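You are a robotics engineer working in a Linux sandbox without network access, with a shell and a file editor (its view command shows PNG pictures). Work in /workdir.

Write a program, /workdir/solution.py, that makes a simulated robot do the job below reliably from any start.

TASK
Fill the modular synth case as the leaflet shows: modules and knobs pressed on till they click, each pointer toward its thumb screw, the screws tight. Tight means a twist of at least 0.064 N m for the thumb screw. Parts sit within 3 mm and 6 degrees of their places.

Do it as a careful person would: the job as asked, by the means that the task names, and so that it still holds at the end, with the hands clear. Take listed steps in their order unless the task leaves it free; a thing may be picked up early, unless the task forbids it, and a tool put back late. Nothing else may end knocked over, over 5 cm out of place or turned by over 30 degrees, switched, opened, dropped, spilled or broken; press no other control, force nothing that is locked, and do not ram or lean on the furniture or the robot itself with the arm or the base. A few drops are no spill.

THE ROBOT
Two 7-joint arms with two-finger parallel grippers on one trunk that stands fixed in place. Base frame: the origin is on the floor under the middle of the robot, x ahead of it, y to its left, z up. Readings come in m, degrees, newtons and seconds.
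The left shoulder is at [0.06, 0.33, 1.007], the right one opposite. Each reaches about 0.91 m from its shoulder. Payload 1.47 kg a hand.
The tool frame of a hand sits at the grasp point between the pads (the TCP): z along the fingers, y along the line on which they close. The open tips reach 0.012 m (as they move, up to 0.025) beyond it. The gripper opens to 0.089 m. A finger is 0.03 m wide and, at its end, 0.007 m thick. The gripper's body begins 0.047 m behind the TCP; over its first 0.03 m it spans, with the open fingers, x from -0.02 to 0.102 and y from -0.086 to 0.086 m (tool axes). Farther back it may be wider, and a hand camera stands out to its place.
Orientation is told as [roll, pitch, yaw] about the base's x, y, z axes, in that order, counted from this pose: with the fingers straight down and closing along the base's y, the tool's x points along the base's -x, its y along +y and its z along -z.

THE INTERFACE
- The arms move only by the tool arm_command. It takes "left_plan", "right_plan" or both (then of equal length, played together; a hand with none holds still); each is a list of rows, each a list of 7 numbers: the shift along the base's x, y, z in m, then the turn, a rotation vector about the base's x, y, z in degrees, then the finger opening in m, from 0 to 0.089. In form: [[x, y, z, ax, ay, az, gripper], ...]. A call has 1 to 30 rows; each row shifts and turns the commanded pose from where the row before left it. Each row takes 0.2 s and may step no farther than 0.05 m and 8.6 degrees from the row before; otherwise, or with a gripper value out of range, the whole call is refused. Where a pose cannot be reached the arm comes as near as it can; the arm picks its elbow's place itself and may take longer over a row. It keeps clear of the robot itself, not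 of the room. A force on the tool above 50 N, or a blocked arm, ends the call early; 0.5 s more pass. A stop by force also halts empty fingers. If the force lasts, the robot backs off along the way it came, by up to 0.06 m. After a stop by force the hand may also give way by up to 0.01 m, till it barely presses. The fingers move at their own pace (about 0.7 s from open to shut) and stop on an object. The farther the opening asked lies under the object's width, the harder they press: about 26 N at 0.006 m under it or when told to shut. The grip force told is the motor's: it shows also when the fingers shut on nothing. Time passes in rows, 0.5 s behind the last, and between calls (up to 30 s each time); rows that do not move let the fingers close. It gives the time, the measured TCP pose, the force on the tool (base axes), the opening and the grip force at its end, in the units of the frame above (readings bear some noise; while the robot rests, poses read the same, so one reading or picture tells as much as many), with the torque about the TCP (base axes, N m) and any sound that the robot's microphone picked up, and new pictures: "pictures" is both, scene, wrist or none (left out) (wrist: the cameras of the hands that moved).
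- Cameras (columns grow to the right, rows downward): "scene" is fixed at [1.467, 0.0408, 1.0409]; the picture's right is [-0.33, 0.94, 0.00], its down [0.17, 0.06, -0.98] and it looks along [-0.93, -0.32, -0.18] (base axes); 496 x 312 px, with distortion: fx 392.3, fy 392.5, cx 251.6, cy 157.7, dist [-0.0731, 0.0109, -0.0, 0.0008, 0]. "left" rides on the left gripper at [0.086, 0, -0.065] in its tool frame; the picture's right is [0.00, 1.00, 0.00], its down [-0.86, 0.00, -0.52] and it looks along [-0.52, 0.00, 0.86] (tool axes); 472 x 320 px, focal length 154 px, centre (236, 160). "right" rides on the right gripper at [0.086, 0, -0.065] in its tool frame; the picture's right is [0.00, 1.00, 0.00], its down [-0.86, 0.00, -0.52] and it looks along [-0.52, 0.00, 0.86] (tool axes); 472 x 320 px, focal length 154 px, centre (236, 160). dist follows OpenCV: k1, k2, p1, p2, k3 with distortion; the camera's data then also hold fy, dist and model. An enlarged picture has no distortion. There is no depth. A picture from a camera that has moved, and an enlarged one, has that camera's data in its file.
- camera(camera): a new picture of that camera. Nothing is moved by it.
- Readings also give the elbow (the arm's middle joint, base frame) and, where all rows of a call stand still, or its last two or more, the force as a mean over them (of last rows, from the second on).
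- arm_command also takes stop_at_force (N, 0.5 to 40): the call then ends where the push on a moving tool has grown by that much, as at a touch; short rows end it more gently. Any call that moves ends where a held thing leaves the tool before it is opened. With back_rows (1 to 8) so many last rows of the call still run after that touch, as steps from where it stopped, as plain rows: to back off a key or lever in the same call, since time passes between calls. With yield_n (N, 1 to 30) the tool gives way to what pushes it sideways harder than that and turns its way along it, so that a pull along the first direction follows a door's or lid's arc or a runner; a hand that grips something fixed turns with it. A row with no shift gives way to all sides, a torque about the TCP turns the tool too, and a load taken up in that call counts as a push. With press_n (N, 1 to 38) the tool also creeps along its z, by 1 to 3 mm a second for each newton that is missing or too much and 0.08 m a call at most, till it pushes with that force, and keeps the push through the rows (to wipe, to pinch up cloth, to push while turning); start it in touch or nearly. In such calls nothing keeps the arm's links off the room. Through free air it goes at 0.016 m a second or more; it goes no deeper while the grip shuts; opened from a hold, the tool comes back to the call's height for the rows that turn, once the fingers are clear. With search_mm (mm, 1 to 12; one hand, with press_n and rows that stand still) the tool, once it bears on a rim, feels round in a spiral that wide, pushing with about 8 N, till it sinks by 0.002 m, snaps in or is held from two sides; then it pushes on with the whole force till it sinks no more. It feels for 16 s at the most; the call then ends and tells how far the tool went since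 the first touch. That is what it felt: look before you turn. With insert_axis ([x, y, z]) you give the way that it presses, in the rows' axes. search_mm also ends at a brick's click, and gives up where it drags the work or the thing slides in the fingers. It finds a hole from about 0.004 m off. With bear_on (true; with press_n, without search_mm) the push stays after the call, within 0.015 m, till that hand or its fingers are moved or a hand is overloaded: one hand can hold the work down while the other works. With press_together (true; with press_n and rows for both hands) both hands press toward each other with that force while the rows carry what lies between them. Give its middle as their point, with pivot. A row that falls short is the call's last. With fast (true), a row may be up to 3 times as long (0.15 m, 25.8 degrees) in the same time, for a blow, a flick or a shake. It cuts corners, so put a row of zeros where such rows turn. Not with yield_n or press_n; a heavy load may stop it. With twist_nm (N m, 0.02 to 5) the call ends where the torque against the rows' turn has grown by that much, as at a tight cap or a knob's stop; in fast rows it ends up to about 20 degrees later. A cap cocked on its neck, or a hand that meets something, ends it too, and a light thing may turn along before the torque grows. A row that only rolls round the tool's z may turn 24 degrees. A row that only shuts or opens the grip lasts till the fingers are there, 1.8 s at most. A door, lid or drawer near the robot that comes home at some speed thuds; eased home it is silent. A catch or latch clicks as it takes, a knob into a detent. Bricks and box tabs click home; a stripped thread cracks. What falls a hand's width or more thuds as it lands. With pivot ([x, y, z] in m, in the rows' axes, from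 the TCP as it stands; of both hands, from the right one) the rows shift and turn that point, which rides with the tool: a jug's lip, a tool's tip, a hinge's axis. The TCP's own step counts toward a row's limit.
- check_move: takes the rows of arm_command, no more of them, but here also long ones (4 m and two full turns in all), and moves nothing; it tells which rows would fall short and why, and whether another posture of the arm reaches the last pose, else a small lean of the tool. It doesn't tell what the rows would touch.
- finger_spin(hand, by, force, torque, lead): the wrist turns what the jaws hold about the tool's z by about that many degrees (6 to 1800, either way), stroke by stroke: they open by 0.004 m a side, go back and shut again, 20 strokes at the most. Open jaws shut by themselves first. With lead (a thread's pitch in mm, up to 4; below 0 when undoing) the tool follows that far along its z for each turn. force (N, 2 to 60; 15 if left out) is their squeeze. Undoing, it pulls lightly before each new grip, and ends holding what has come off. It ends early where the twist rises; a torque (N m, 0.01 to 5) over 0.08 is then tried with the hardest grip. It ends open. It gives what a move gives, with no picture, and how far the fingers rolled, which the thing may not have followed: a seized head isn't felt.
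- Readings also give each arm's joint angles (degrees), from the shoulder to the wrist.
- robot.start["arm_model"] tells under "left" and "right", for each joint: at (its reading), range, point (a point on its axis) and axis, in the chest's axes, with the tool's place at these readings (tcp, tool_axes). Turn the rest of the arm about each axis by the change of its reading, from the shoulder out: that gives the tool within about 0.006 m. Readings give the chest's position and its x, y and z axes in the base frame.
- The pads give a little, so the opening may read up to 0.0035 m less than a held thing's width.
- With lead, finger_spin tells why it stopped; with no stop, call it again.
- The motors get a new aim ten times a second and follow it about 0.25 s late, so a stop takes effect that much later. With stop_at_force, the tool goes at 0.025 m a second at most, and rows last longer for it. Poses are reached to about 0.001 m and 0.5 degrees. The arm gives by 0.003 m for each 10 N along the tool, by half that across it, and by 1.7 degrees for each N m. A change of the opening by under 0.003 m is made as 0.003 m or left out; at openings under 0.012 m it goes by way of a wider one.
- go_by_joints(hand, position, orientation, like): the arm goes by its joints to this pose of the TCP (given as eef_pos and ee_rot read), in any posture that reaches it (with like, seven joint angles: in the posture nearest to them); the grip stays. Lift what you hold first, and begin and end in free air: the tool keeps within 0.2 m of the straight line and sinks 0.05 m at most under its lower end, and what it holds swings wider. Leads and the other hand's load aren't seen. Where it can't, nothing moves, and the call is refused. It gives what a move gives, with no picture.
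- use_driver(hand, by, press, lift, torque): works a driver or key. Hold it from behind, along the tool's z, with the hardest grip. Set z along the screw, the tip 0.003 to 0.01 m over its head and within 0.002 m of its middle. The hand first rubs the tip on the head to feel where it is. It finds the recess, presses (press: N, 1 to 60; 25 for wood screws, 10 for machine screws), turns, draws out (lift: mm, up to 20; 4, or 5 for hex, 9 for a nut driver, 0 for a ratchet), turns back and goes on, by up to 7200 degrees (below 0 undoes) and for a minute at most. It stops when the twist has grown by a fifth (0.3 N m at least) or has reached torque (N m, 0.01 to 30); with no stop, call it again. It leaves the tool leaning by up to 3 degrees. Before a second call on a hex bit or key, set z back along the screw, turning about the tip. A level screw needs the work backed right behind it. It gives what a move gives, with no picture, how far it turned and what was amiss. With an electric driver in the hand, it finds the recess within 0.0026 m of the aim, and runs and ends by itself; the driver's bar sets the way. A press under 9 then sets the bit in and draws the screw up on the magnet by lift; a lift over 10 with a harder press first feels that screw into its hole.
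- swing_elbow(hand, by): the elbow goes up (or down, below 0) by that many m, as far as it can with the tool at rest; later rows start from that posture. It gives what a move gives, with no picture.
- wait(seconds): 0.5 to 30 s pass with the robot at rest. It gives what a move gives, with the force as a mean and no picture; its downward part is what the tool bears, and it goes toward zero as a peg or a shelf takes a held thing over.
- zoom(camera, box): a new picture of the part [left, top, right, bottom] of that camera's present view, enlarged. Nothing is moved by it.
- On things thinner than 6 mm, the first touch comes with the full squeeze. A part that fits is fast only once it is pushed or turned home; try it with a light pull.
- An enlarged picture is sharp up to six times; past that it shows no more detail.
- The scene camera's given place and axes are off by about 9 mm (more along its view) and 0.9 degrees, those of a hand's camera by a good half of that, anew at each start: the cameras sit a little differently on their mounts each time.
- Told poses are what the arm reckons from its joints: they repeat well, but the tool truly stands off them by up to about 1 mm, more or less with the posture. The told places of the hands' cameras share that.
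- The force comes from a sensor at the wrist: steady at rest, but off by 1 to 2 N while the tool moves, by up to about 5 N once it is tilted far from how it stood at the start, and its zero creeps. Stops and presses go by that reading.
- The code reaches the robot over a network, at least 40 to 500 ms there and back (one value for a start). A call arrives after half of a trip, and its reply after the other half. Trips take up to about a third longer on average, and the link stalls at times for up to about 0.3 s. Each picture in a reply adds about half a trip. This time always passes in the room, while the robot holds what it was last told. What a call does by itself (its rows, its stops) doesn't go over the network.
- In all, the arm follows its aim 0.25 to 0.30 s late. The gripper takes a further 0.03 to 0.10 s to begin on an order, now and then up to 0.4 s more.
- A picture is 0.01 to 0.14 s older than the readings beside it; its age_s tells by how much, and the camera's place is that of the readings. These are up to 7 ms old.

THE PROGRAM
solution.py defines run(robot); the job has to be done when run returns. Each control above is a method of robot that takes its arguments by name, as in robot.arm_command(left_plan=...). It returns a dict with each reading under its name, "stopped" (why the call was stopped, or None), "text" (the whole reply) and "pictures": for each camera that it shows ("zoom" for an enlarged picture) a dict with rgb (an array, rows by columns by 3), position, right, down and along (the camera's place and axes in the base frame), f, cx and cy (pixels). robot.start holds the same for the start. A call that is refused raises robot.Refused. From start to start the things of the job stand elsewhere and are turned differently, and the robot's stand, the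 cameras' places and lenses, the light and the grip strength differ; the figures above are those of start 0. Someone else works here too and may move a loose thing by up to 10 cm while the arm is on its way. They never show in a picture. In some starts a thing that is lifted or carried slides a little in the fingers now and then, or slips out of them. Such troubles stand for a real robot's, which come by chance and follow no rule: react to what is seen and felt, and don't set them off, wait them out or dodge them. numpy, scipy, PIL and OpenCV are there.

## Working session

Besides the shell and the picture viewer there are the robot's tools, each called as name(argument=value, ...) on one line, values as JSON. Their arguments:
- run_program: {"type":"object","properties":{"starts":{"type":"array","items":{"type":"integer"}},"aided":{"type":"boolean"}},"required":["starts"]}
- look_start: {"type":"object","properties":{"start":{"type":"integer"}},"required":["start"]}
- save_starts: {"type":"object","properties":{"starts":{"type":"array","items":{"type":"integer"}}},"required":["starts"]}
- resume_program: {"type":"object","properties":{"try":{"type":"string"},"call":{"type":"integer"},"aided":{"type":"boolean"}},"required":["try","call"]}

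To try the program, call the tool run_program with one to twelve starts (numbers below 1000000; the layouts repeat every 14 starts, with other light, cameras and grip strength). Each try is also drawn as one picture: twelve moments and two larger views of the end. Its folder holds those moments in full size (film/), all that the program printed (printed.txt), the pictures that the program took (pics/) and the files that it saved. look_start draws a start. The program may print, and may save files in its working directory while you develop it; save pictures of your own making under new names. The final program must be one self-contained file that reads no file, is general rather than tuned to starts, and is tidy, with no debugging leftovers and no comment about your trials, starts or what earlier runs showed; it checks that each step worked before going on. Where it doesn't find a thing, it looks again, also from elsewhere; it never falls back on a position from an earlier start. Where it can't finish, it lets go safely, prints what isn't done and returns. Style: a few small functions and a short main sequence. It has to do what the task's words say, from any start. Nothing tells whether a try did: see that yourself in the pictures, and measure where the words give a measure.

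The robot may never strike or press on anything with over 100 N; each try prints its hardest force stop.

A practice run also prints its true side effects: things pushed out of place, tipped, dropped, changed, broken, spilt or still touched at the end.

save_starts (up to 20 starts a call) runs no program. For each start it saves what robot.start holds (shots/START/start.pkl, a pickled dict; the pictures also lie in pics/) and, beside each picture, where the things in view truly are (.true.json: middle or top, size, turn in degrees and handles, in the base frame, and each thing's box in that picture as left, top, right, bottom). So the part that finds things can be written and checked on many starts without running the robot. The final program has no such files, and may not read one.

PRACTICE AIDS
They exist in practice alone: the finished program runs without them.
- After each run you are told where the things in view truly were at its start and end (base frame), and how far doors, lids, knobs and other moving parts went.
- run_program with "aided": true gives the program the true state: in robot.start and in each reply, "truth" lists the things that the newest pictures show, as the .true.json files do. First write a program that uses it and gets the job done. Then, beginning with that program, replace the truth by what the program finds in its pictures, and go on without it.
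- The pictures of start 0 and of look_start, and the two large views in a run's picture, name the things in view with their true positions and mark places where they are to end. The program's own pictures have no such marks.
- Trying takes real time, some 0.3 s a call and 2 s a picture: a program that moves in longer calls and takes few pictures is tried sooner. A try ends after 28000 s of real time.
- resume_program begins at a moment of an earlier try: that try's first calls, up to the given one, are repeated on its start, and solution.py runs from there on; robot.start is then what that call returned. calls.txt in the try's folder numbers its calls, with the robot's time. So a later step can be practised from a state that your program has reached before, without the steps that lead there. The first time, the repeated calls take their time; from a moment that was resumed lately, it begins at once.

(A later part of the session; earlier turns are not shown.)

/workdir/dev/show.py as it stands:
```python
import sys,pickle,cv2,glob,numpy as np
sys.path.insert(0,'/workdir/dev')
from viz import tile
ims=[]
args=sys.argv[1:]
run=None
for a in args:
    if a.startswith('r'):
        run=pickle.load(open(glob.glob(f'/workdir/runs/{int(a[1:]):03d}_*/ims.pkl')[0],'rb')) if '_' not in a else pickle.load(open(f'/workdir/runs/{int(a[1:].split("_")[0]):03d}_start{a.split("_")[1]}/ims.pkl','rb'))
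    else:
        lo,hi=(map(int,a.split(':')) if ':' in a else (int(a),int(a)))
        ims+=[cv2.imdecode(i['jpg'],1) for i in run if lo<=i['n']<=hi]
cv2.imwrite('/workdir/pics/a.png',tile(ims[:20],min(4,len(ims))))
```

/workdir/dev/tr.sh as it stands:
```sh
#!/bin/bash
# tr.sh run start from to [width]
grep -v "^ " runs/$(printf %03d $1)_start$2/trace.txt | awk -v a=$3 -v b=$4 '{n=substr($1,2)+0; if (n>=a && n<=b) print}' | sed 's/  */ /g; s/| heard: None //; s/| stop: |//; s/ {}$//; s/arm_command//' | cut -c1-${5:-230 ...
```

run_program(starts=[504,506,507,508,509,510,511,512,513,515,516,517])

```text
start 504: the program ran to its end; ended at 1445 s after 671 calls; force stops 0; side effects: none; picture: runs/042_start504/film.png
truly, at the start (base frame, m): modular synth case middle [0.759, -0.198, 0.752], turned -63.0 degrees; oscillator module middle [0.588, -0.245, 0.756], turned -178.0 degrees; noise module middle [0.921, -0.282, 0.756], turned 174.0 degrees; filter module middle [0.479, -0.23, 0.756], turned -155.0 degrees; thumb screw middle [0.628, -0.421, 0.738], turned -29.0 degrees; thumb screw middle [0.679, -0.392, 0.738], turned 66.0 degrees; thumb screw middle [0.579, -0.42, 0.738], turned 106.0 degrees; blue knob middle [0.499, -0.453, 0.738], turned 6.0 degrees; red knob middle [0.422, -0.411, 0.738], turned -91.0 degrees; screw block middle [0.525, -0.372, 0.738], turned 180.0 degrees; modular synth leaflet middle [0.693, -0.582, 0.863], turned -180.0 degrees
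truly, at the end (base frame, m): modular synth case middle [0.678, -0.184, 0.752], turned -63.0 degrees; oscillator module middle [0.657, -0.143, 0.764], turned -63.0 degrees; noise module middle [0.68, -0.188, 0.764], turned -62.0 degrees; filter module middle [0.701, -0.229, 0.764], turned -63.0 degrees; thumb screw middle [0.707, -0.118, 0.773], turned 107.0 degrees; thumb screw middle [0.73, -0.163, 0.773], turned 127.0 degrees; thumb screw middle [0.751, -0.204, 0.773], turned 136.0 degrees; blue knob middle [0.673, -0.135, 0.781], turned -65.0 degrees; red knob middle [0.717, -0.221, 0.781], turned -63.0 degrees; screw block middle [0.524, -0.373, 0.738], turned -180.0 degrees
{'oscillator': [-0.3, 0.1, -0.1], 'noise': [-0.3, 0.3, 0.4], 'filter': [-0.2, 0.0, 0.3], 'screw 1': [0.9, 1.0, 0.2], 'screw 2': [1.2, -0.1, -0.2], 'screw 3': [0.2, 0.6, 0.2], 'blue knob': [0.8, 0.1, -0.8], 'red knob': [1.1, 0.4, 0.1]}
troubles: ['[73] the oscillator is no longer where it was'] clock 1445.0 calls 671

start 506: the program ran to its end; ended at 1272 s after 571 calls; force stops 0; side effects: none; picture: runs/042_start506/film.png
truly, at the start (base frame, m): modular synth case middle [0.776, -0.121, 0.752], turned -180.0 degrees; oscillator module middle [0.617, 0.033, 0.756], turned -167.0 degrees; noise module middle [0.74, -0.263, 0.75], turned 90.0 degrees; filter module middle [0.502, 0.093, 0.756], turned -146.0 degrees; thumb screw middle [0.502, -0.28, 0.738], turned 21.0 degrees; thumb screw middle [0.606, -0.133, 0.738], turned -29.0 degrees; thumb screw middle [0.44, -0.231, 0.738], turned 97.0 degrees; blue knob middle [0.608, -0.268, 0.738], turned 128.0 degrees; red knob middle [0.57, -0.082, 0.738], turned 95.0 degrees; screw block middle [0.525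, -0.222, 0.738], turned 180.0 degrees; modular synth leaflet middle [0.708, -0.43, 0.863], turned 179.0 degrees
truly, at the end (base frame, m): modular synth case middle [0.715, -0.146, 0.752], turned 171.0 degrees; oscillator module middle [0.76, -0.153, 0.764], turned 171.0 degrees; noise module middle [0.71, -0.146, 0.764], turned 171.0 degrees; filter module middle [0.665, -0.139, 0.764], turned 171.0 degrees; thumb screw middle [0.656, -0.194, 0.773], turned 85.0 degrees; thumb screw middle [0.752, -0.209, 0.773], turned 124.0 degrees; thumb screw middle [0.701, -0.201, 0.773], turned 105.0 degrees; blue knob middle [0.757, -0.171, 0.781], turned 171.0 degrees; red knob middle [0.662, -0.156, 0.781], turned 171.0 degrees; screw block middle [0.525, -0.222, 0.738], turned 180.0 degrees; modular synth leaflet middle [0.708, -0.43, 0.863], turned 179.0 degrees
{'oscillator': [-0.1, 0.5, -0.5], 'noise': [0.1, 0.2, 0.2], 'filter': [0.3, -0.0, -0.2], 'screw 1': [1.2, -0.0, -0.4], 'screw 2': [1.5, -0.2, -0.3], 'screw 3': [0.8, -0.9, 0.3], 'blue knob': [-0.4, 0.3, 0.4], 'red knob': [-0.0, 0.9, -0.0]}
troubles: None clock 1272.1 calls 571

start 507: the program ran to its end; ended at 1937 s after 829 calls; force stops 0; side effects: none; picture: runs/042_start507/film.png
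truly, at the start (base frame, m): modular synth case middle [0.741, -0.107, 0.752], turned 2.0 degrees; oscillator module middle [0.569, -0.068, 0.756], turned -177.0 degrees; noise module middle [0.71, -0.235, 0.75], turned 87.0 degrees; filter module middle [0.489, -0.065, 0.756], turned -176.0 degrees; thumb screw middle [0.832, -0.312, 0.738], turned -153.0 degrees; thumb screw middle [0.56, -0.341, 0.738], turned -165.0 degrees; thumb screw middle [0.471, -0.328, 0.738], turned -176.0 degrees; blue knob middle [0.441, -0.37, 0.738], turned 97.0 degrees; red knob middle [0.722, -0.298, 0.738], turned 63.0 degrees; screw block middle [0.525, -0.272, 0.738], turned 180.0 degrees; modular synth leaflet middle [0.69, -0.484, 0.863], turned 180.0 degrees
truly, at the end (base frame, m): modular synth case middle [0.662, -0.124, 0.752], turned 1.0 degrees; oscillator module middle [0.616, -0.125, 0.764], turned 2.0 degrees; noise module middle [0.667, -0.124, 0.764], turned 2.0 degrees; filter module middle [0.713, -0.123, 0.764], turned 2.0 degrees; thumb screw middle [0.666, -0.068, 0.773], turned 150.0 degrees; thumb screw middle [0.615, -0.069, 0.773], turned 124.0 degrees; thumb screw middle [0.712, -0.067, 0.773], turned 119.0 degrees; blue knob middle [0.616, -0.107, 0.781], turned 1.0 degrees; red knob middle [0.712, -0.105, 0.781], turned 1.0 degrees; screw block middle [0.525, -0.273, 0.738], turned 180.0 degrees; modular synth leaflet middle [0.69, -0.484, 0.863], turned 180.0 degrees
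{'oscillator': [-0.1, -0.1, -0.1], 'noise': [0.6, 0.0, -0.0], 'filter': [0.0, -0.5, 0.3], 'screw 1': [0.6, 0.7, 0.3], 'screw 2': [1.0, 0.6, -0.2], 'screw 3': [1.2, 0.2, -0.2], 'blue knob': [0.8, -0.1, -0.1], 'red knob': [0.3, -0.4, -0.4]}
troubles: ['[226] the noise is no longer where it was'] clock 1936.7 calls 829

start 508: the program ran to its end; ended at 1692 s after 722 calls; force stops 0; side effects: none; picture: runs/042_start508/film.png
truly, at the start (base frame, m): modular synth case middle [0.701, -0.111, 0.752], turned -88.0 degrees; oscillator module middle [0.571, -0.016, 0.756], turned -7.0 degrees; noise module middle [0.871, -0.128, 0.75], turned -143.0 degrees; filter module middle [0.455, -0.067, 0.756], turned -179.0 degrees; thumb screw middle [0.416, -0.309, 0.738], turned 3.0 degrees; thumb screw middle [0.445, -0.227, 0.738], turned 63.0 degrees; thumb screw middle [0.594, -0.159, 0.738], turned -13.0 degrees; blue knob middle [0.555, -0.234, 0.738], turned -62.0 degrees; red knob middle [0.601, -0.246, 0.738], turned -94.0 degrees; modular synth leaflet middle [0.69, -0.384, 0.863], turned 180.0 degrees; screw block middle [0.525, -0.172, 0.738], turned 180.0 degrees
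truly, at the end (base frame, m): modular synth case middle [0.669, -0.117, 0.752], turned -76.0 degrees; oscillator module middle [0.657, -0.072, 0.764], turned -76.0 degrees; noise module middle [0.67, -0.121, 0.764], turned -75.0 degrees; filter module middle [0.681, -0.166, 0.764], turned -75.0 degrees; thumb screw middle [0.724, -0.108, 0.773], turned 67.0 degrees; thumb screw middle [0.735, -0.152, 0.773], turned 80.0 degrees; thumb screw middle [0.712, -0.058, 0.773], turned 51.0 degrees; blue knob middle [0.675, -0.068, 0.781], turned -76.0 degrees; red knob middle [0.698, -0.161, 0.781], turned -76.0 degrees; screw block middle [0.525, -0.173, 0.738], turned -180.0 degrees; modular synth leaflet middle [0.69, -0.384, 0.863], turned 180.0 degrees
{'oscillator': [-0.3, 0.3, -0.3], 'noise': [-0.2, 0.3, 0.1], 'filter': [0.6, -0.1, -0.2], 'screw 1': [1.3, -0.2, 0.0], 'screw 2': [0.7, -0.5, -0.0], 'screw 3': [1.0, 0.3, 0.1], 'blue knob': [1.0, 0.1, -0.2], 'red knob': [0.6, -0.0, 0.1]}
troubles: None clock 1691.5 calls 722

start 509: the program ran to its end; ended at 1385 s after 627 calls; force stops 0; side effects: none; picture: runs/042_start509/film.png
truly, at the start (base frame, m): modular synth case middle [0.702, -0.209, 0.752], turned -97.0 degrees; oscillator module middle [0.558, -0.258, 0.756], turned 178.0 degrees; noise module middle [0.906, -0.16, 0.75], turned 165.0 degrees; filter module middle [0.457, -0.199, 0.756], turned -157.0 degrees; thumb screw middle [0.438, -0.4, 0.738], turned 27.0 degrees; thumb screw middle [0.47, -0.303, 0.738], turned -146.0 degrees; thumb screw middle [0.729, -0.389, 0.738], turned 85.0 degrees; blue knob middle [0.49, -0.42, 0.738], turned 94.0 degrees; red knob middle [0.573, -0.455, 0.738], turned 151.0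 degrees; screw block middle [0.525, -0.372, 0.738], turned 180.0 degrees; modular synth leaflet middle [0.69, -0.584, 0.863], turned 180.0 degrees
truly, at the end (base frame, m): modular synth case middle [0.686, -0.21, 0.752], turned -97.0 degrees; oscillator module middle [0.692, -0.165, 0.764], turned -98.0 degrees; noise module middle [0.685, -0.215, 0.764], turned -97.0 degrees; filter module middle [0.679, -0.26, 0.764], turned -98.0 degrees; thumb screw middle [0.735, -0.268, 0.773], turned 84.0 degrees; thumb screw middle [0.741, -0.222, 0.773], turned 113.0 degrees; thumb screw middle [0.747, -0.172, 0.773], turned 130.0 degrees; blue knob middle [0.709, -0.167, 0.781], turned -96.0 degrees; red knob middle [0.697, -0.263, 0.781], turned -97.0 degrees; screw block middle [0.526, -0.373, 0.738], turned -180.0 degrees
{'oscillator': [-0.0, 0.3, 0.2], 'noise': [-0.0, 0.1, 0.2], 'filter': [0.2, 0.1, -0.2], 'screw 1': [0.4, -0.0, 0.2], 'screw 2': [0.4, -0.3, -0.0], 'screw 3': [0.9, 0.3, 0.3], 'blue knob': [1.0, 1.1, 1.2], 'red knob': [0.3, 0.2, 0.3]}
troubles: None clock 1384.9 calls 627

start 510: the program ran to its end; ended at 1363 s after 614 calls; force stops 0; side effects: none; picture: runs/042_start510/film.png
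truly, at the start (base frame, m): modular synth case middle [0.748, -0.199, 0.752], turned -168.0 degrees; oscillator module middle [0.553, -0.169, 0.756], turned 177.0 degrees; noise module middle [0.929, -0.27, 0.756], turned 180.0 degrees; filter module middle [0.491, 0.006, 0.756], turned 157.0 degrees; thumb screw middle [0.532, -0.348, 0.738], turned -129.0 degrees; thumb screw middle [0.578, -0.328, 0.738], turned 161.0 degrees; thumb screw middle [0.718, -0.077, 0.738], turned -29.0 degrees; blue knob middle [0.703, -0.348, 0.738], turned -123.0 degrees; red knob middle [0.419, -0.259, 0.738], turned 69.0 degrees; screw block middle [0.525, -0.272, 0.738], turned 180.0 degrees; modular synth leaflet middle [0.69, -0.484, 0.863], turned 180.0 degrees
truly, at the end (base frame, m): modular synth case middle [0.696, -0.16, 0.752], turned -168.0 degrees; oscillator module middle [0.74, -0.15, 0.764], turned -168.0 degrees; noise module middle [0.691, -0.161, 0.764], turned -168.0 degrees; filter module middle [0.646, -0.17, 0.764], turned -168.0 degrees; thumb screw middle [0.702, -0.215, 0.773], turned 109.0 degrees; thumb screw middle [0.752, -0.205, 0.773], turned 75.0 degrees; thumb screw middle [0.657, -0.225, 0.773], turned 127.0 degrees; blue knob middle [0.744, -0.168, 0.781], turned -167.0 degrees; red knob middle [0.65, -0.187, 0.781], turned -168.0 degrees; screw block middle [0.525, -0.272, 0.738], turned -180.0 degrees; modular synth leaflet middle [0.69, -0.484, 0.863], turned 180.0 degrees
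{'oscillator': [0.4, 0.0, 0.3], 'noise': [0.2, 0.1, 0.0], 'filter': [-0.0, 0.0, -0.4], 'screw 1': [-0.9, -0.8, 0.2], 'screw 2': [0.7, -0.2, 0.1], 'screw 3': [0.6, 0.0, -0.4], 'blue knob': [0.5, -0.9, 0.7], 'red knob': [0.7, 0.6, 0.0]}
troubles: None clock 1363.2 calls 614

start 511: the program ran to its end; ended at 2181 s after 1103 calls; force stops 0; side effects: none; picture: runs/042_start511/film.png
truly, at the start (base frame, m): modular synth case middle [0.77, -0.239, 0.752], turned -92.0 degrees; oscillator module middle [0.568, -0.139, 0.756], turned 3.0 degrees; noise module middle [0.906, -0.2, 0.75], turned -7.0 degrees; filter module middle [0.471, -0.165, 0.756], turned 165.0 degrees; thumb screw middle [0.478, -0.323, 0.738], turned 15.0 degrees; thumb screw middle [0.632, -0.186, 0.738], turned 101.0 degrees; thumb screw middle [0.69, -0.072, 0.738], turned 136.0 degrees; blue knob middle [0.521, -0.347, 0.738], turned 7.0 degrees; red knob middle [0.665, -0.142, 0.738], turned -16.0 degrees; screw block middle [0.525, -0.272, 0.738], turned 180.0 degrees; modular synth leaflet middle [0.69, -0.484, 0.863], turned 180.0 degrees
truly, at the end (base frame, m): modular synth case middle [0.69, -0.228, 0.752], turned -93.0 degrees; oscillator module middle [0.693, -0.182, 0.764], turned -93.0 degrees; noise module middle [0.69, -0.233, 0.764], turned -93.0 degrees; filter module middle [0.688, -0.279, 0.764], turned -93.0 degrees; thumb screw middle [0.748, -0.185, 0.773], turned 90.0 degrees; thumb screw middle [0.746, -0.236, 0.773], turned 93.0 degrees; thumb screw middle [0.743, -0.281, 0.773], turned 94.0 degrees; blue knob middle [0.711, -0.183, 0.781], turned -94.0 degrees; red knob middle [0.705, -0.28, 0.781], turned -92.0 degrees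; screw block middle [0.525, -0.273, 0.738], turned 180.0 degrees; modular synth leaflet middle [0.69, -0.484, 0.863], turned 180.0 degrees
{'oscillator': [-0.1, 0.4, -0.4], 'noise': [-0.1, 0.2, 0.3], 'filter': [0.0, -0.1, -0.7], 'screw 1': [1.2, 0.1, 0.0], 'screw 2': [1.5, 1.1, 0.2], 'screw 3': [1.1, 0.6, -0.1], 'blue knob': [1.0, -0.4, -1.1], 'red knob': [0.8, 0.7, 0.4]}
troubles: ['[594] the red knob did not click', '[791] the red knob was taken anew too often', '[989] the red knob was taken anew too often'] clock 2181.4 calls 1103

start 512: the program ran to its end; ended at 1803 s after 716 calls; force stops 0; side effects: none; picture: runs/042_start512/film.png
truly, at the start (base frame, m): modular synth case middle [0.726, -0.079, 0.752], turned 77.0 degrees; oscillator module middle [0.583, -0.073, 0.756], turned 176.0 degrees; noise module middle [0.87, -0.296, 0.75], turned 112.0 degrees; filter module middle [0.458, -0.156, 0.756], turned 170.0 degrees; thumb screw middle [0.556, 0.036, 0.738], turned 178.0 degrees; thumb screw middle [0.632, -0.282, 0.738], turned -8.0 degrees; thumb screw middle [0.761, -0.349, 0.738], turned -48.0 degrees; blue knob middle [0.726, -0.268, 0.738], turned 171.0 degrees; red knob middle [0.626, -0.339, 0.738], turned 124.0 degrees; screw block middle [0.525, -0.272, 0.738], turned 180.0 degrees; modular synth leaflet middle [0.7, -0.484, 0.863], turned 180.0 degrees
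truly, at the end (base frame, m): modular synth case middle [0.725, -0.08, 0.752], turned 78.0 degrees; oscillator module middle [0.715, -0.125, 0.764], turned 78.0 degrees; noise module middle [0.726, -0.075, 0.765], turned 78.0 degrees; filter module middle [0.736, -0.03, 0.764], turned 78.0 degrees; thumb screw middle [0.66, -0.113, 0.773], turned 114.0 degrees; thumb screw middle [0.671, -0.063, 0.773], turned 110.0 degrees; thumb screw middle [0.681, -0.018, 0.773], turned -37.0 degrees; blue knob middle [0.698, -0.121, 0.781], turned 77.0 degrees; red knob middle [0.718, -0.026, 0.781], turned 77.0 degrees; screw block middle [0.525, -0.272, 0.738], turned -180.0 degrees; modular synth leaflet middle [0.7, -0.484, 0.863], turned 180.0 degrees
{'oscillator': [0.0, 0.4, 0.4], 'noise': [0.0, 0.4, -0.5], 'filter': [0.1, -0.2, 0.0], 'screw 1': [0.5, 0.5, 0.0], 'screw 2': [-0.0, -0.3, 0.1], 'screw 3': [1.7, 0.3, 0.1], 'blue knob': [1.3, 0.2, -0.5], 'red knob': [1.1, 0.3, -0.6]}
troubles: ['[378] a move was stopped in row 5 : the held thing left the tool'] clock 1802.9 calls 716

start 513: the program ran to its end; ended at 1471 s after 654 calls; force stops 0; side effects: none; picture: runs/042_start513/film.png
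truly, at the start (base frame, m): modular synth case middle [0.738, -0.286, 0.752], turned 180.0 degrees; oscillator module middle [0.566, -0.255, 0.756], turned -180.0 degrees; noise module middle [0.919, -0.25, 0.75], turned 6.0 degrees; filter module middle [0.493, -0.234, 0.756], turned -179.0 degrees; thumb screw middle [0.731, -0.411, 0.738], turned 6.0 degrees; thumb screw middle [0.664, -0.411, 0.738], turned -109.0 degrees; thumb screw middle [0.536, -0.44, 0.738], turned -113.0 degrees; blue knob middle [0.615, -0.442, 0.738], turned 61.0 degrees; red knob middle [0.698, -0.061, 0.738], turned -40.0 degrees; screw block middle [0.525, -0.372, 0.738], turned 180.0 degrees; modular synth leaflet middle [0.688, -0.578, 0.863], turned 178.0 degrees
truly, at the end (base frame, m): modular synth case middle [0.715, -0.277, 0.752], turned -179.0 degrees; oscillator module middle [0.761, -0.277, 0.764], turned -179.0 degrees; noise module middle [0.71, -0.278, 0.764], turned -180.0 degrees; filter module middle [0.664, -0.278, 0.764], turned -179.0 degrees; thumb screw middle [0.761, -0.333, 0.773], turned 111.0 degrees; thumb screw middle [0.665, -0.334, 0.773], turned 64.0 degrees; thumb screw middle [0.71, -0.334, 0.773], turned 120.0 degrees; blue knob middle [0.761, -0.295, 0.781], turned -179.0 degrees; red knob middle [0.664, -0.296, 0.781], turned -179.0 degrees; screw block middle [0.525, -0.372, 0.738], turned -180.0 degrees
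{'oscillator': [-0.8, 0.2, -0.7], 'noise': [-0.1, -0.2, 0.4], 'filter': [-0.3, -0.1, -0.7], 'screw 1': [1.4, -0.1, 0.1], 'screw 2': [1.6, -0.1, -0.1], 'screw 3': [1.1, -0.1, 0.2], 'blue knob': [0.4, 0.1, -0.0], 'red knob': [1.3, -0.4, 0.1]}
troubles: None clock 1470.9 calls 654

start 515: the program ran to its end; ended at 1300 s after 571 calls; force stops 0; side effects: none; picture: runs/042_start515/film.png
truly, at the start (base frame, m): modular synth case middle [0.687, -0.316, 0.752], turned 88.0 degrees; oscillator module middle [0.671, -0.089, 0.756], turned -177.0 degrees; noise module middle [0.882, -0.22, 0.75], turned 51.0 degrees; filter module middle [0.545, -0.163, 0.756], turned -179.0 degrees; thumb screw middle [0.432, -0.412, 0.738], turned 162.0 degrees; thumb screw middle [0.498, -0.425, 0.738], turned 116.0 degrees; thumb screw middle [0.552, -0.31, 0.738], turned -13.0 degrees; blue knob middle [0.545, -0.431, 0.738], turned -17.0 degrees; red knob middle [0.546, -0.272, 0.738], turned 171.0 degrees; screw block middle [0.525, -0.372, 0.738], turned 180.0 degrees
truly, at the end (base frame, m): modular synth case middle [0.686, -0.317, 0.752], turned 88.0 degrees; oscillator module middle [0.685, -0.362, 0.764], turned 88.0 degrees; noise module middle [0.686, -0.311, 0.764], turned 88.0 degrees; filter module middle [0.687, -0.266, 0.764], turned 88.0 degrees; thumb screw middle [0.631, -0.264, 0.773], turned 96.0 degrees; thumb screw middle [0.629, -0.361, 0.773], turned 154.0 degrees; thumb screw middle [0.63, -0.31, 0.773], turned 104.0 degrees; blue knob middle [0.667, -0.362, 0.781], turned 89.0 degrees; red knob middle [0.669, -0.265, 0.781], turned 89.0 degrees; screw block middle [0.525, -0.372, 0.738], turned -180.0 degrees
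{'oscillator': [0.0, 0.1, -0.0], 'noise': [-0.2, 0.2, -0.4], 'filter': [0.3, -0.1, -0.3], 'screw 1': [0.8, -0.5, 0.3], 'screw 2': [0.4, -1.0, 0.1], 'screw 3': [0.9, -0.9, -0.1], 'blue knob': [0.5, -0.3, 0.6], 'red knob': [-0.1, -0.1, 0.8]}
troubles: None clock 1299.9 calls 571

start 516: the program ran to its end; ended at 1595 s after 656 calls; force stops 0; side effects: none; picture: runs/042_start516/film.png
truly, at the start (base frame, m): modular synth case middle [0.806, -0.001, 0.752], turned -16.0 degrees; oscillator module middle [0.61, 0.059, 0.756], turned -5.0 degrees; noise module middle [0.758, -0.179, 0.75], turned -84.0 degrees; filter module middle [0.492, 0.068, 0.756], turned -27.0 degrees; thumb screw middle [0.619, -0.159, 0.738], turned -10.0 degrees; thumb screw middle [0.567, -0.109, 0.738], turned 11.0 degrees; thumb screw middle [0.633, -0.228, 0.738], turned -41.0 degrees; blue knob middle [0.431, -0.086, 0.738], turned 108.0 degrees; red knob middle [0.623, -0.094, 0.738], turned -123.0 degrees; screw block middle [0.525, -0.172, 0.738], turned 180.0 degrees; modular synth leaflet middle [0.69, -0.384, 0.863], turned 180.0 degrees
truly, at the end (base frame, m): modular synth case middle [0.565, 0.038, 0.752], turned -18.0 degrees; oscillator module middle [0.522, 0.052, 0.764], turned -18.0 degrees; noise module middle [0.57, 0.036, 0.764], turned -17.0 degrees; filter module middle [0.613, 0.022, 0.764], turned -18.0 degrees; thumb screw middle [0.539, 0.105, 0.773], turned 105.0 degrees; thumb screw middle [0.631, 0.076, 0.773], turned 139.0 degrees; thumb screw middle [0.587, 0.09, 0.773], turned 46.0 degrees; blue knob middle [0.527, 0.069, 0.781], turned -21.0 degrees; red knob middle [0.619, 0.039, 0.781], turned -18.0 degrees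; screw block middle [0.525, -0.172, 0.738], turned -180.0 degrees; modular synth leaflet middle [0.69, -0.384, 0.863], turned 180.0 degrees
{'oscillator': [1.1, -0.2, 0.0], 'noise': [0.2, 0.2, -0.2], 'filter': [-0.0, 0.3, -0.2], 'screw 1': [1.1, 0.6, 0.1], 'screw 2': [-0.1, 1.0, 0.2], 'screw 3': [-0.0, 1.3, -0.0], 'blue knob': [-0.0, 0.9, -2.1], 'red knob': [0.1, 1.0, 0.2]}
troubles: None clock 1595.0 calls 656

start 517: the program ran to its end; ended at 1623 s after 719 calls; force stops 0; side effects: none; picture: runs/042_start517/film.png
truly, at the start (base frame, m): modular synth case middle [0.754, -0.237, 0.752], turned 5.0 degrees; oscillator module middle [0.585, -0.052, 0.756], turned -159.0 degrees; noise module middle [0.928, -0.292, 0.756], turned 168.0 degrees; filter module middle [0.463, -0.048, 0.756], turned 172.0 degrees; thumb screw middle [0.589, -0.324, 0.738], turned -157.0 degrees; thumb screw middle [0.483, -0.346, 0.738], turned -39.0 degrees; thumb screw middle [0.702, -0.031, 0.738], turned 175.0 degrees; blue knob middle [0.733, -0.345, 0.738], turned -174.0 degrees; red knob middle [0.425, -0.405, 0.738], turned 32.0 degrees; modular synth leaflet middle [0.692, -0.475, 0.863], turned -180.0 degrees; screw block middle [0.525, -0.272, 0.738], turned 180.0 degrees
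truly, at the end (base frame, m): modular synth case middle [0.709, -0.213, 0.752], turned 22.0 degrees; oscillator module middle [0.667, -0.23, 0.764], turned 23.0 degrees; noise module middle [0.714, -0.211, 0.764], turned 23.0 degrees; filter module middle [0.756, -0.194, 0.764], turned 23.0 degrees; thumb screw middle [0.646, -0.178, 0.773], turned 124.0 degrees; thumb screw middle [0.693, -0.159, 0.773], turned 124.0 degrees; thumb screw middle [0.735, -0.142, 0.773], turned 122.0 degrees; blue knob middle [0.66, -0.214, 0.781], turned 23.0 degrees; red knob middle [0.749, -0.177, 0.781], turned 21.0 degrees; screw block middle [0.525, -0.272, 0.738], turned 180.0 degrees; modular synth leaflet middle [0.692, -0.475, 0.863], turned -180.0 degrees
{'oscillator': [0.0, -0.1, -0.4], 'noise': [0.9, -0.1, 0.1], 'filter': [-0.1, -0.1, 0.4], 'screw 1': [1.2, 0.2, -0.2], 'screw 2': [1.6, 0.4, -0.2], 'screw 3': [1.1, 0.9, -0.1], 'blue knob': [-0.2, -0.7, 0.1], 'red knob': [1.2, 0.4, -1.2]}
troubles: None clock 1622.9 calls 719
```

```bash
cd /workdir && grep -l leant runs/042*/trace.txt; dev/tr.sh 42 511 570 720 200 | grep -vE "knob 0\.[1-4]|locate|let_go|SWING|go_by" | head -50; echo ...; dev/tr.sh 42 511 985 1103 160 | grep -vE "knob 0\.[1-4]|locate|let_go|SWING|go_by|yield" | head -36
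```

```text
[571 t1305] fit 177 red knob held 0.55 [ 704.2 -278.8 811.9] d [ 0.1 -0.1 -0.1 -4.4 -6.5 0.4]
[575 t1309] fit 178 filter 0.82 [ 686.6 -277.4 762.5] d [ 0.1 0.6 0. -0. 0. 0.5]
[576 t1309] fit 179 red knob held 0.56 [ 704.7 -279. 799.5] d [-0.2 0.2 -3.9 7. 9.9 -0.1]
[578 t1313] *  {'stop_at_force': 3} | stop: stopped in row 6 : touch F [0.4, 0.9, 1.4] T [-0.12, 0.05, 0.02] p [0.7029, -0.2774, 0.8067] w 0.0168 q [17.6, 43.0, -16.0, 84.6, 10.2, 50.9, 33.4]
[579 t1314] *  {'yield_n': 2} | stop: F [0.4, 0.8, 1.1] T [-0.11, 0.04, 0.02] p [0.703, -0.2774, 0.8068] w 0.0168 q [17.6, 43.0, -16.0, 84.6, 10.2, 50.8, 33.4]
[588 t1327] *  {'stop_at_force': 3} | stop: stopped in row 5 : touch F [0.7, 0.7, 1.0] T [-0.1, 0.09, 0.03] p [0.7042, -0.2783, 0.8128] w 0.0 q [9.8, 44.1, -7.3, 79.3, 6.0, 56.9, -3.1]
[589 t1329] *  {'stop_at_force': 18} | stop: stopped in row 7 : touch F [0.0, 0.4, 1.8] T [-0.06, 0.04, 0.04] p [0.7084, -0.284, 0.8088] w 0.0 q [9.4, 44.7, -7.4, 79.1, 5.9, 55.8, -3.3]
[590 t1331] *  {'stop_at_force': 26} | stop: stopped in row 6 : touch F [-1.2, 0.4, 4.0] T [-0.07, 0.13, 0.03] p [0.7083, -0.2841, 0.8087] w 0.0 q [9.3, 44.8, -7.3, 79.0, 5.8, 56.0, -3.3]
[591 t1333] *  {'stop_at_force': 34} | stop: stopped in row 7 : touch F [-2.3, 0.5, 5.1] T [-0.08, 0.13, 0.03] p [0.7089, -0.2842, 0.8087] w 0.0 q [9.2, 45.0, -7.1, 78.6, 5.7, 56.3, -3.2]
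[592 t1334] *  {'yield_n': 2} | stop: F [0.7, 0.9, 1.5] T [-0.11, 0.04, 0.03] p [0.7088, -0.2842, 0.8087] w 0.0 q [9.3, 44.7, -7.2, 79.1, 5.7, 55.7, -3.2]
[594 t1336] !! TROUBLE the red knob did not click
[594 t1336] recover q [ 9. 43. -7. 78. 5. 58. -3.]
[596 t1339] *  {'yield_n': 2} | stop: F [0.6, 0.3, 0.8] T [-0.04, 0.07, 0.03] p [0.7078, -0.2841, 0.8336] w 0.01 q [9.3, 42.6, -7.3, 78.5, 5.4, 58.5, -3.0]
[601 t1345] fit 180 case 0.88 [ 690.1 -227.3 750.8] d [ 0. 0.5 0.3 0. -0. 0.1]
[601 t1345] push_on red knob q [ 15. 13. -6. 119. 3. 33. -2.]
[611 t1359] fit 183 filter 0.98 [ 687.5 -278.3 762.7] d [ 0.7 -1.4 -0. 0. -0. -0.2]
[621 t1372] fit 186 red knob 0.71 [ 687.5 -265.6 778.1] d [-18. 13.9 -5.7 89.4 -10.8 -5.5]
[621 t1372] plan red knob none
[621 t1372] tow red knob q [ 10. 17. -5. 115. 3. 34. -2.]
[628 t1384] *  {'stop_at_force': 3} | stop: stopped in row 4 : touch F [0.6, 0.6, 1.7] T [-0.09, 0.07, 0.03] p [0.6876, -0.2658, 0.8145] w 0.0 q [-0.6, 40.9, 8.6, 84.5, -6.9, 55.1, -86.1]
[630 t1388] *  {'yield_n': 2} | stop: F [1.8, 0.5, 3.9] T [-0.03, 0.05, 0.02] p [0.7138, -0.2649, 0.8138] w 0.0 q [0.0, 46.4, 8.3, 75.2, -7.2, 58.7, -86.5]
[631 t1388] *  {} | stop: F [1.5, 0.9, 5.2] T [-0.05, 0.06, 0.02] p [0.7141, -0.2653, 0.8159] w 0.0095 q [-0.1, 46.6, 8.4, 74.5, -7.0, 59.5, -86.7]
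[637 t1397] fit 187 red knob 0.86 [ 688.6 -265.1 778.2] d [-14.6 0.2 0.1 -0. 0. -87.2]
[637 t1397] plan red knob none
[637 t1397] tow red knob q [ 12. 17. -7. 115. 4. 33. -3.]
[644 t1409] *  {'stop_at_force': 3} | stop: stopped in row 4 : touch F [0.7, 0.4, 1.4] T [-0.07, 0.08, 0.03] p [0.6888, -0.2647, 0.8145] w 0.0 q [-1.2, 41.0, 9.4, 84.5, -7.7, 54.8, -85.5]
[646 t1413] *  {'yield_n': 2} | stop: F [1.7, -0.1, 3.0] T [-0.04, 0.05, 0.01] p [0.6837, -0.2896, 0.8146] w 0.0 q [-3.5, 39.4, 9.3, 87.4, -7.5, 53.4, -87.7]
[654 t1424] fit 188 red knob 0.76 [ 687.2 -277.5 778.3] d [ 1.4 2. 0. 0. 0. 179.2]
[654 t1424] plan red knob w20 c0.77 t10@172 > t55@90 table [ 544. -105.1 757.6] False 7.8s
[660 t1439] fit 189 red knob 0.69 [ 686.7 -277.3 778.3] d [-0.6 0.2 0.1 -0. 0. -0.1]
[673 t1458] fit 190 red knob held 0.84 [543.8 -91.5 765.8] d [ 0.1 0. 0.3 -0.6 -0.4 0.7]
[676 t1462] set_down q [ -7. 33. 16. 118. 70. 50. -141.]
[677 t1464] *  {'stop_at_force': 3} | stop: stopped in row 7 : touch F [1.0, -0.3, 1.3] T [-0.08, 0.16, 0.23] p [0.5441, -0.1044, 0.7576] w 0.0201 q [-7.0, 36.8, 16.2, 116.6, 71.4, 48.8, -143.4]
[678 t1466] *  {'yield_n': 2} | stop: F [1.3, -0.1, 0.9] T [-0.07, 0.17, 0.24] p [0.5439, -0.1043, 0.7576] w 0.0201 q [-7.0, 36.8, 16.2, 116.6, 71.4, 48.8, -143.4]
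[689 t1481] fit 191 red knob 0.94 [540.2 -93.3 737.4] d [ -4. -3.2 -3.6 -124.2 -99.1 21.9]
[689 t1481] plan red knob w20 c0.43 t30@-13 > t35@120 table [ 551.8 -104.6 759.5] False 9.2s
[697 t1504] fit 192 red knob 0.96 [541.5 -93.4 737.6] d [ 1.3 -0.1 0.2 -0. 0. 0.2]
[708 t1521] fit 193 red knob held 0.91 [543.8 -91.1 765.3] d [ 0. 0.1 -0.3 -0.1 -0.1 -0.1]
[710 t1524] set_down q [ 9. 36. 4. 101. 36. 60. -131.]
[711 t1526] *  {'stop_at_force': 3} | stop: stopped in row 7 : touch F [1.1, 0.0, 0.7] T [-0.05, 0.19, 0.16] p [0.5518, -0.1049, 0.7601] w 0.0192 q [9.2, 38.8, 4.4, 100.9, 36.7, 57.7, -132.0]
[712 t1527] *  {'yield_n': 2} | stop: F [1.3, 0.1, 0.8] T [-0.05, 0.2, 0.17] p [0.5518, -0.1048, 0.7601] w 0.0192 q [9.2, 38.8, 4.4, 100.9, 36.7, 57.7, -132.0]
...
[985 t2001] set_down q [ -1. 27. 18. 120. 50. 34. -117.]
[986 t2003] *  {'stop_at_force': 3} | stop: stopped in row 7 : touch F [1.7, -0.1, 0.4] T [0.03, 0.21, 0.2] p [0.544, -0.1068, 0.7596] w 0.0196 q [-1.3, 30.5, 1
[989 t2007] !! TROUBLE the red knob was taken anew too often
[989 t2007] recover q [ -1. 27. 18. 121. 49. 34. -116.]
[1001 t2022] fit 219 case 0.88 [ 690.1 -227.4 750.9] d [ 0.2 0.3 0.2 0. -0. -0. ]
[1001 t2022] push_on red knob q [ 19. 13. -10. 120. 4. 33. -3.]
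[1003 t2026] fit 220 red knob 0.98 [546.7 -98.9 738.4] d [ 2.4 -7.4 -2.6 25.3 -0.2 0.3]
[1003 t2026] tow red knob q [ 29. 4. -2. 141. -0. 20. 0.]
[1009 t2037] *  {'stop_at_force': 3} | stop: stopped in row 4 : touch F [1.2, 0.1, 0.1] T [-0.01, 0.15, 0.01] p [0.5472, -0.0994, 0.7743] w 0.0 q [28.6, 29.0, -
[1010 t2040] *  {'stop_at_force': 20} | stop: F [0.4, -0.1, 5.3] T [-0.06, 0.21, 0.02] p [0.5725, -0.0985, 0.7743] w 0.0 q [27.4, 32.5, -3.4, 105.9, 2.7, 41.7, 
[1017 t2048] fit 221 red knob 0.88 [557.9 -98.8 738.4] d [-4. -0.4 -0. 0. -0. 0.9]
[1017 t2048] plan red knob w20 c0.44 t40@-89 > t25@-90 table [544. -76.6 759.5] False 7.4s
[1028 t2073] fit 222 red knob 0.76 [557.6 -98.3 738.4] d [-0.3 0.5 -0. 0. 0. -0. ]
[1043 t2095] fit 223 red knob held 0.98 [545. -91.2 765.8] d [ 0.2 0. -0.1 -1.7 -0. 0.3]
[1046 t2099] set_down q [ 28. 38. 9. 95. -27. 65. -39.]
[1047 t2101] *  {'stop_at_force': 3} | stop: stopped in row 7 : touch F [1.3, -0.1, 0.4] T [-0.01, 0.09, -0.09] p [0.5449, -0.0765, 0.7605] w 0.0201 q [27.7, 40
[1055 t2112] fit 224 red knob 0.90 [545.2 -87.7 737.4] d [ 0.1 2.6 -3.7 -19.5 -19.9 89.3]
[1055 t2112] plan red knob w20 c0.75 t0@2 > t0@33 filter [ 705.4 -279.5 799.2] True 1.1s
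[1063 t2127] fit 225 red knob 0.91 [545.4 -88.2 737.5] d [ 0.2 -0.5 0.1 -0. -0. -1. ]
[1071 t2139] fit 226 red knob held 0.91 [ 705.7 -278.9 813.4] d [ 0. -0.1 0.4 -0.7 0.2 0.2]
[1073 t2141] fit 227 filter 0.90 [ 686.6 -279. 762.9] d [-0.9 -0.6 0.1 0. 0. 0.5]
[1074 t2141] fit 228 red knob held 0.92 [ 705.2 -279.7 803.6] d [ 0. -0. 0. -0.3 0. 0.1]
[1078 t2147] *  {'stop_at_force': 3} | stop: stopped in row 6 : touch F [2.2, -0.4, -1.1] T [0.04, 0.08, 0.01] p [0.7049, -0.2802, 0.8005] w 0.0201 q [5.8, 44.9
[1087 t2159] *  {'stop_at_force': 3} | stop: stopped in row 5 : touch F [1.3, 0.0, 0.0] T [-0.01, 0.17, 0.01] p [0.7052, -0.28, 0.8149] w 0.0 q [9.0, 43.9, -6.5
[1088 t2161] *  {'stop_at_force': 18} | stop: stopped in row 5 : touch F [1.0, 0.1, 0.7] T [-0.05, 0.18, 0.01] p [0.7055, -0.2802, 0.8149] w 0.0 q [8.9, 43.9, -
[1089 t2163] *  {'stop_at_force': 26} | stop: stopped in row 6 : touch | heard: snap F [0.9, -0.1, 0.6] T [-0.02, 0.12, 0.01] p [0.7054, -0.2803, 0.8137] w 0.0 
[1092 t2167] sits_well red knob q [ 9. 42. -6. 78. 5. 60. -3.]
[1095 t2170] fit 229 case 0.89 [ 690.3 -227.5 750.7] d [ 0.2 -0.1 -0.2 0. 0. 0. ]
[1097 t2173] fit 230 red knob 0.87 [ 705.6 -279.4 779.9] d [ 0.8 0.7 0. -0. 0. 0.4]
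[1097 t2173] recover q [ 11. 17. -7. 115. 4. 33. -4.]
```

```bash
cd /workdir && dev/tr.sh 42 511 545 571 170 | grep -vE "locate|SWING" | head; cd dev; python - <<'E'
from t2 import *
I=ims(42,511)
for n,i in I.items():
    if 186<=n<=226 and i['name']=='red knob' and i['T'] is not None: print(n,'held' if i['held'] else '',round(i['share'],2),round(np.degrees(np.arccos(i['T'][2,2].clip(-1,1)))),end=' | ')
E
cd ..; echo; grep "plan red" runs/042_start511/trace.txt | cut -c1-90; python dev/show.py r42_511 176:179 190:197 > /dev/null
```

```text
[545 t1266] *  {'yield_n': 2} | stop: F [0.6, 0.5, 1.4] T [-0.09, 0.08, 0.04] p [0.7106, -0.1825, 0.814] w 0.0 q [15.2, 49.0, -3.9, 70.2, 3.5, 61.2, -2.2]
[547 t1268] sits_well blue knob q [15. 47. -4. 69. 3. 64. -2.]
[551 t1274] fit 172 case 0.88 [ 689.8 -227.7 750.7] d [-0.1 -0.3 0. 0. -0. 0. ]
[553 t1276] fit 173 blue knob 0.85 [ 710.6 -182.9 779.9] d [ 1. -0.4 0.1 -0. 0. -1.1]
[555 t1278] fit 174 case 0.89 [ 690. -227.8 750.5] d [ 0.2 -0.2 -0.2 -0. -0. -0. ]
[555 t1278] push_on red knob q [ 15. 13. -6. 119. 2. 33. -2.]
[557 t1282] fit 175 red knob 0.91 [544.1 -90.3 737.4] d [ 0.2 0.1 -0.7 -0.1 0.3 -1.2]
[557 t1282] plan red knob w20 c0.75 t0@-45 > t0@-40 filter [ 704.5 -279.3 798.8] True 1.4s
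[562 t1292] fit 176 red knob 0.89 [543.6 -91.5 737.5] d [-0.5 -1.2 0.1 -0. 0. -0.3]
[571 t1305] fit 177 red knob held 0.55 [ 704.2 -278.8 811.9] d [ 0.1 -0.1 -0.1 -4.4 -6.5 0.4]
186  0.71 90 | 187  0.86 90 | 188  0.76 90 | 189  0.69 90 | 190 held 0.84 26 | 191  0.94 180 | 192  0.96 180 | 193 held 0.91 115 | 194  0.81 90 | 195  0.75 90 | 196 held 0.79 25 | 197  0.92 180 | 198  0.88 180 | 199 held 0.92 114 | 201  0.98 90 | 202  0.77 90 | 203 held 0.71 31 | 204  0.88 180 | 205  0.96 180 | 206 held 0.91 116 | 207  0.81 90 | 208  0.78 90 | 209 held 0.73 23 | 210  0.88 180 | 211  0.95 180 | 212 held 0.9 113 | 213  0.81 90 | 214  0.73 90 | 215 held 0.73 23 | 216  0.94 180 | 217  0.91 180 | 218 held 0.86 115 | 220  0.98 90 | 221  0.88 90 | 222  0.76 90 | 223 held 0.98 24 | 224  0.9 0 | 225  0.91 0 | 226 held 0.91 1 | 
[332 t530] plan red knob w20 c0.75 t0@-60 > t0@0 table [544.  -91.1 756.4] True 7.1s
[557 t1282] plan red knob w20 c0.75 t0@-45 > t0@-40 filter [ 704.5 -279.3  798.8] True 1.4
[621 t1372] plan red knob none
[637 t1397] plan red knob none
[654 t1424] plan red knob w20 c0.77 t10@172 > t55@90 table [ 544.  -105.1  757.6] False 7.
[689 t1481] plan red knob w20 c0.43 t30@-13 > t35@120 table [ 551.8 -104.6  759.5] False 9
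[722 t1541] plan red knob w20 c0.77 t10@120 > t55@90 table [ 544.  -105.1  757.6] False 11
[766 t1613] plan red knob w20 c0.42 t20@180 > t45@120 table [ 552.2 -105.4  758.6] False 8
[805 t1678] plan red knob w20 c0.77 t10@119 > t55@-90 table [544.  -77.  757.6] False 7.7s
[841 t1738] plan red knob w20 c0.43 t30@-103 > t35@90 table [ 544.  -106.7  759.5] False 9
[874 t1794] plan red knob w20 c0.40 t30@89 > t35@30 table [531.8 -98.  760.4] False 9.4s
[904 t1850] plan red knob w20 c0.43 t30@-64 > t35@90 table [ 544.  -106.7  759.5] False 7.
[936 t1905] plan red knob w20 c0.40 t30@87 > t35@30 table [531.8 -98.  760.4] False 7.2s
[963 t1956] plan red knob w20 c0.43 t30@90 > t35@90 table [ 544.  -106.7  759.5] False 8.1
[1017 t2048] plan red knob w20 c0.44 t40@-89 > t25@-90 table [544.  -76.6 759.5] False 7.4
[1055 t2112] plan red knob w20 c0.75 t0@2 > t0@33 filter [ 705.4 -279.5  799.2] True 1.1s
```

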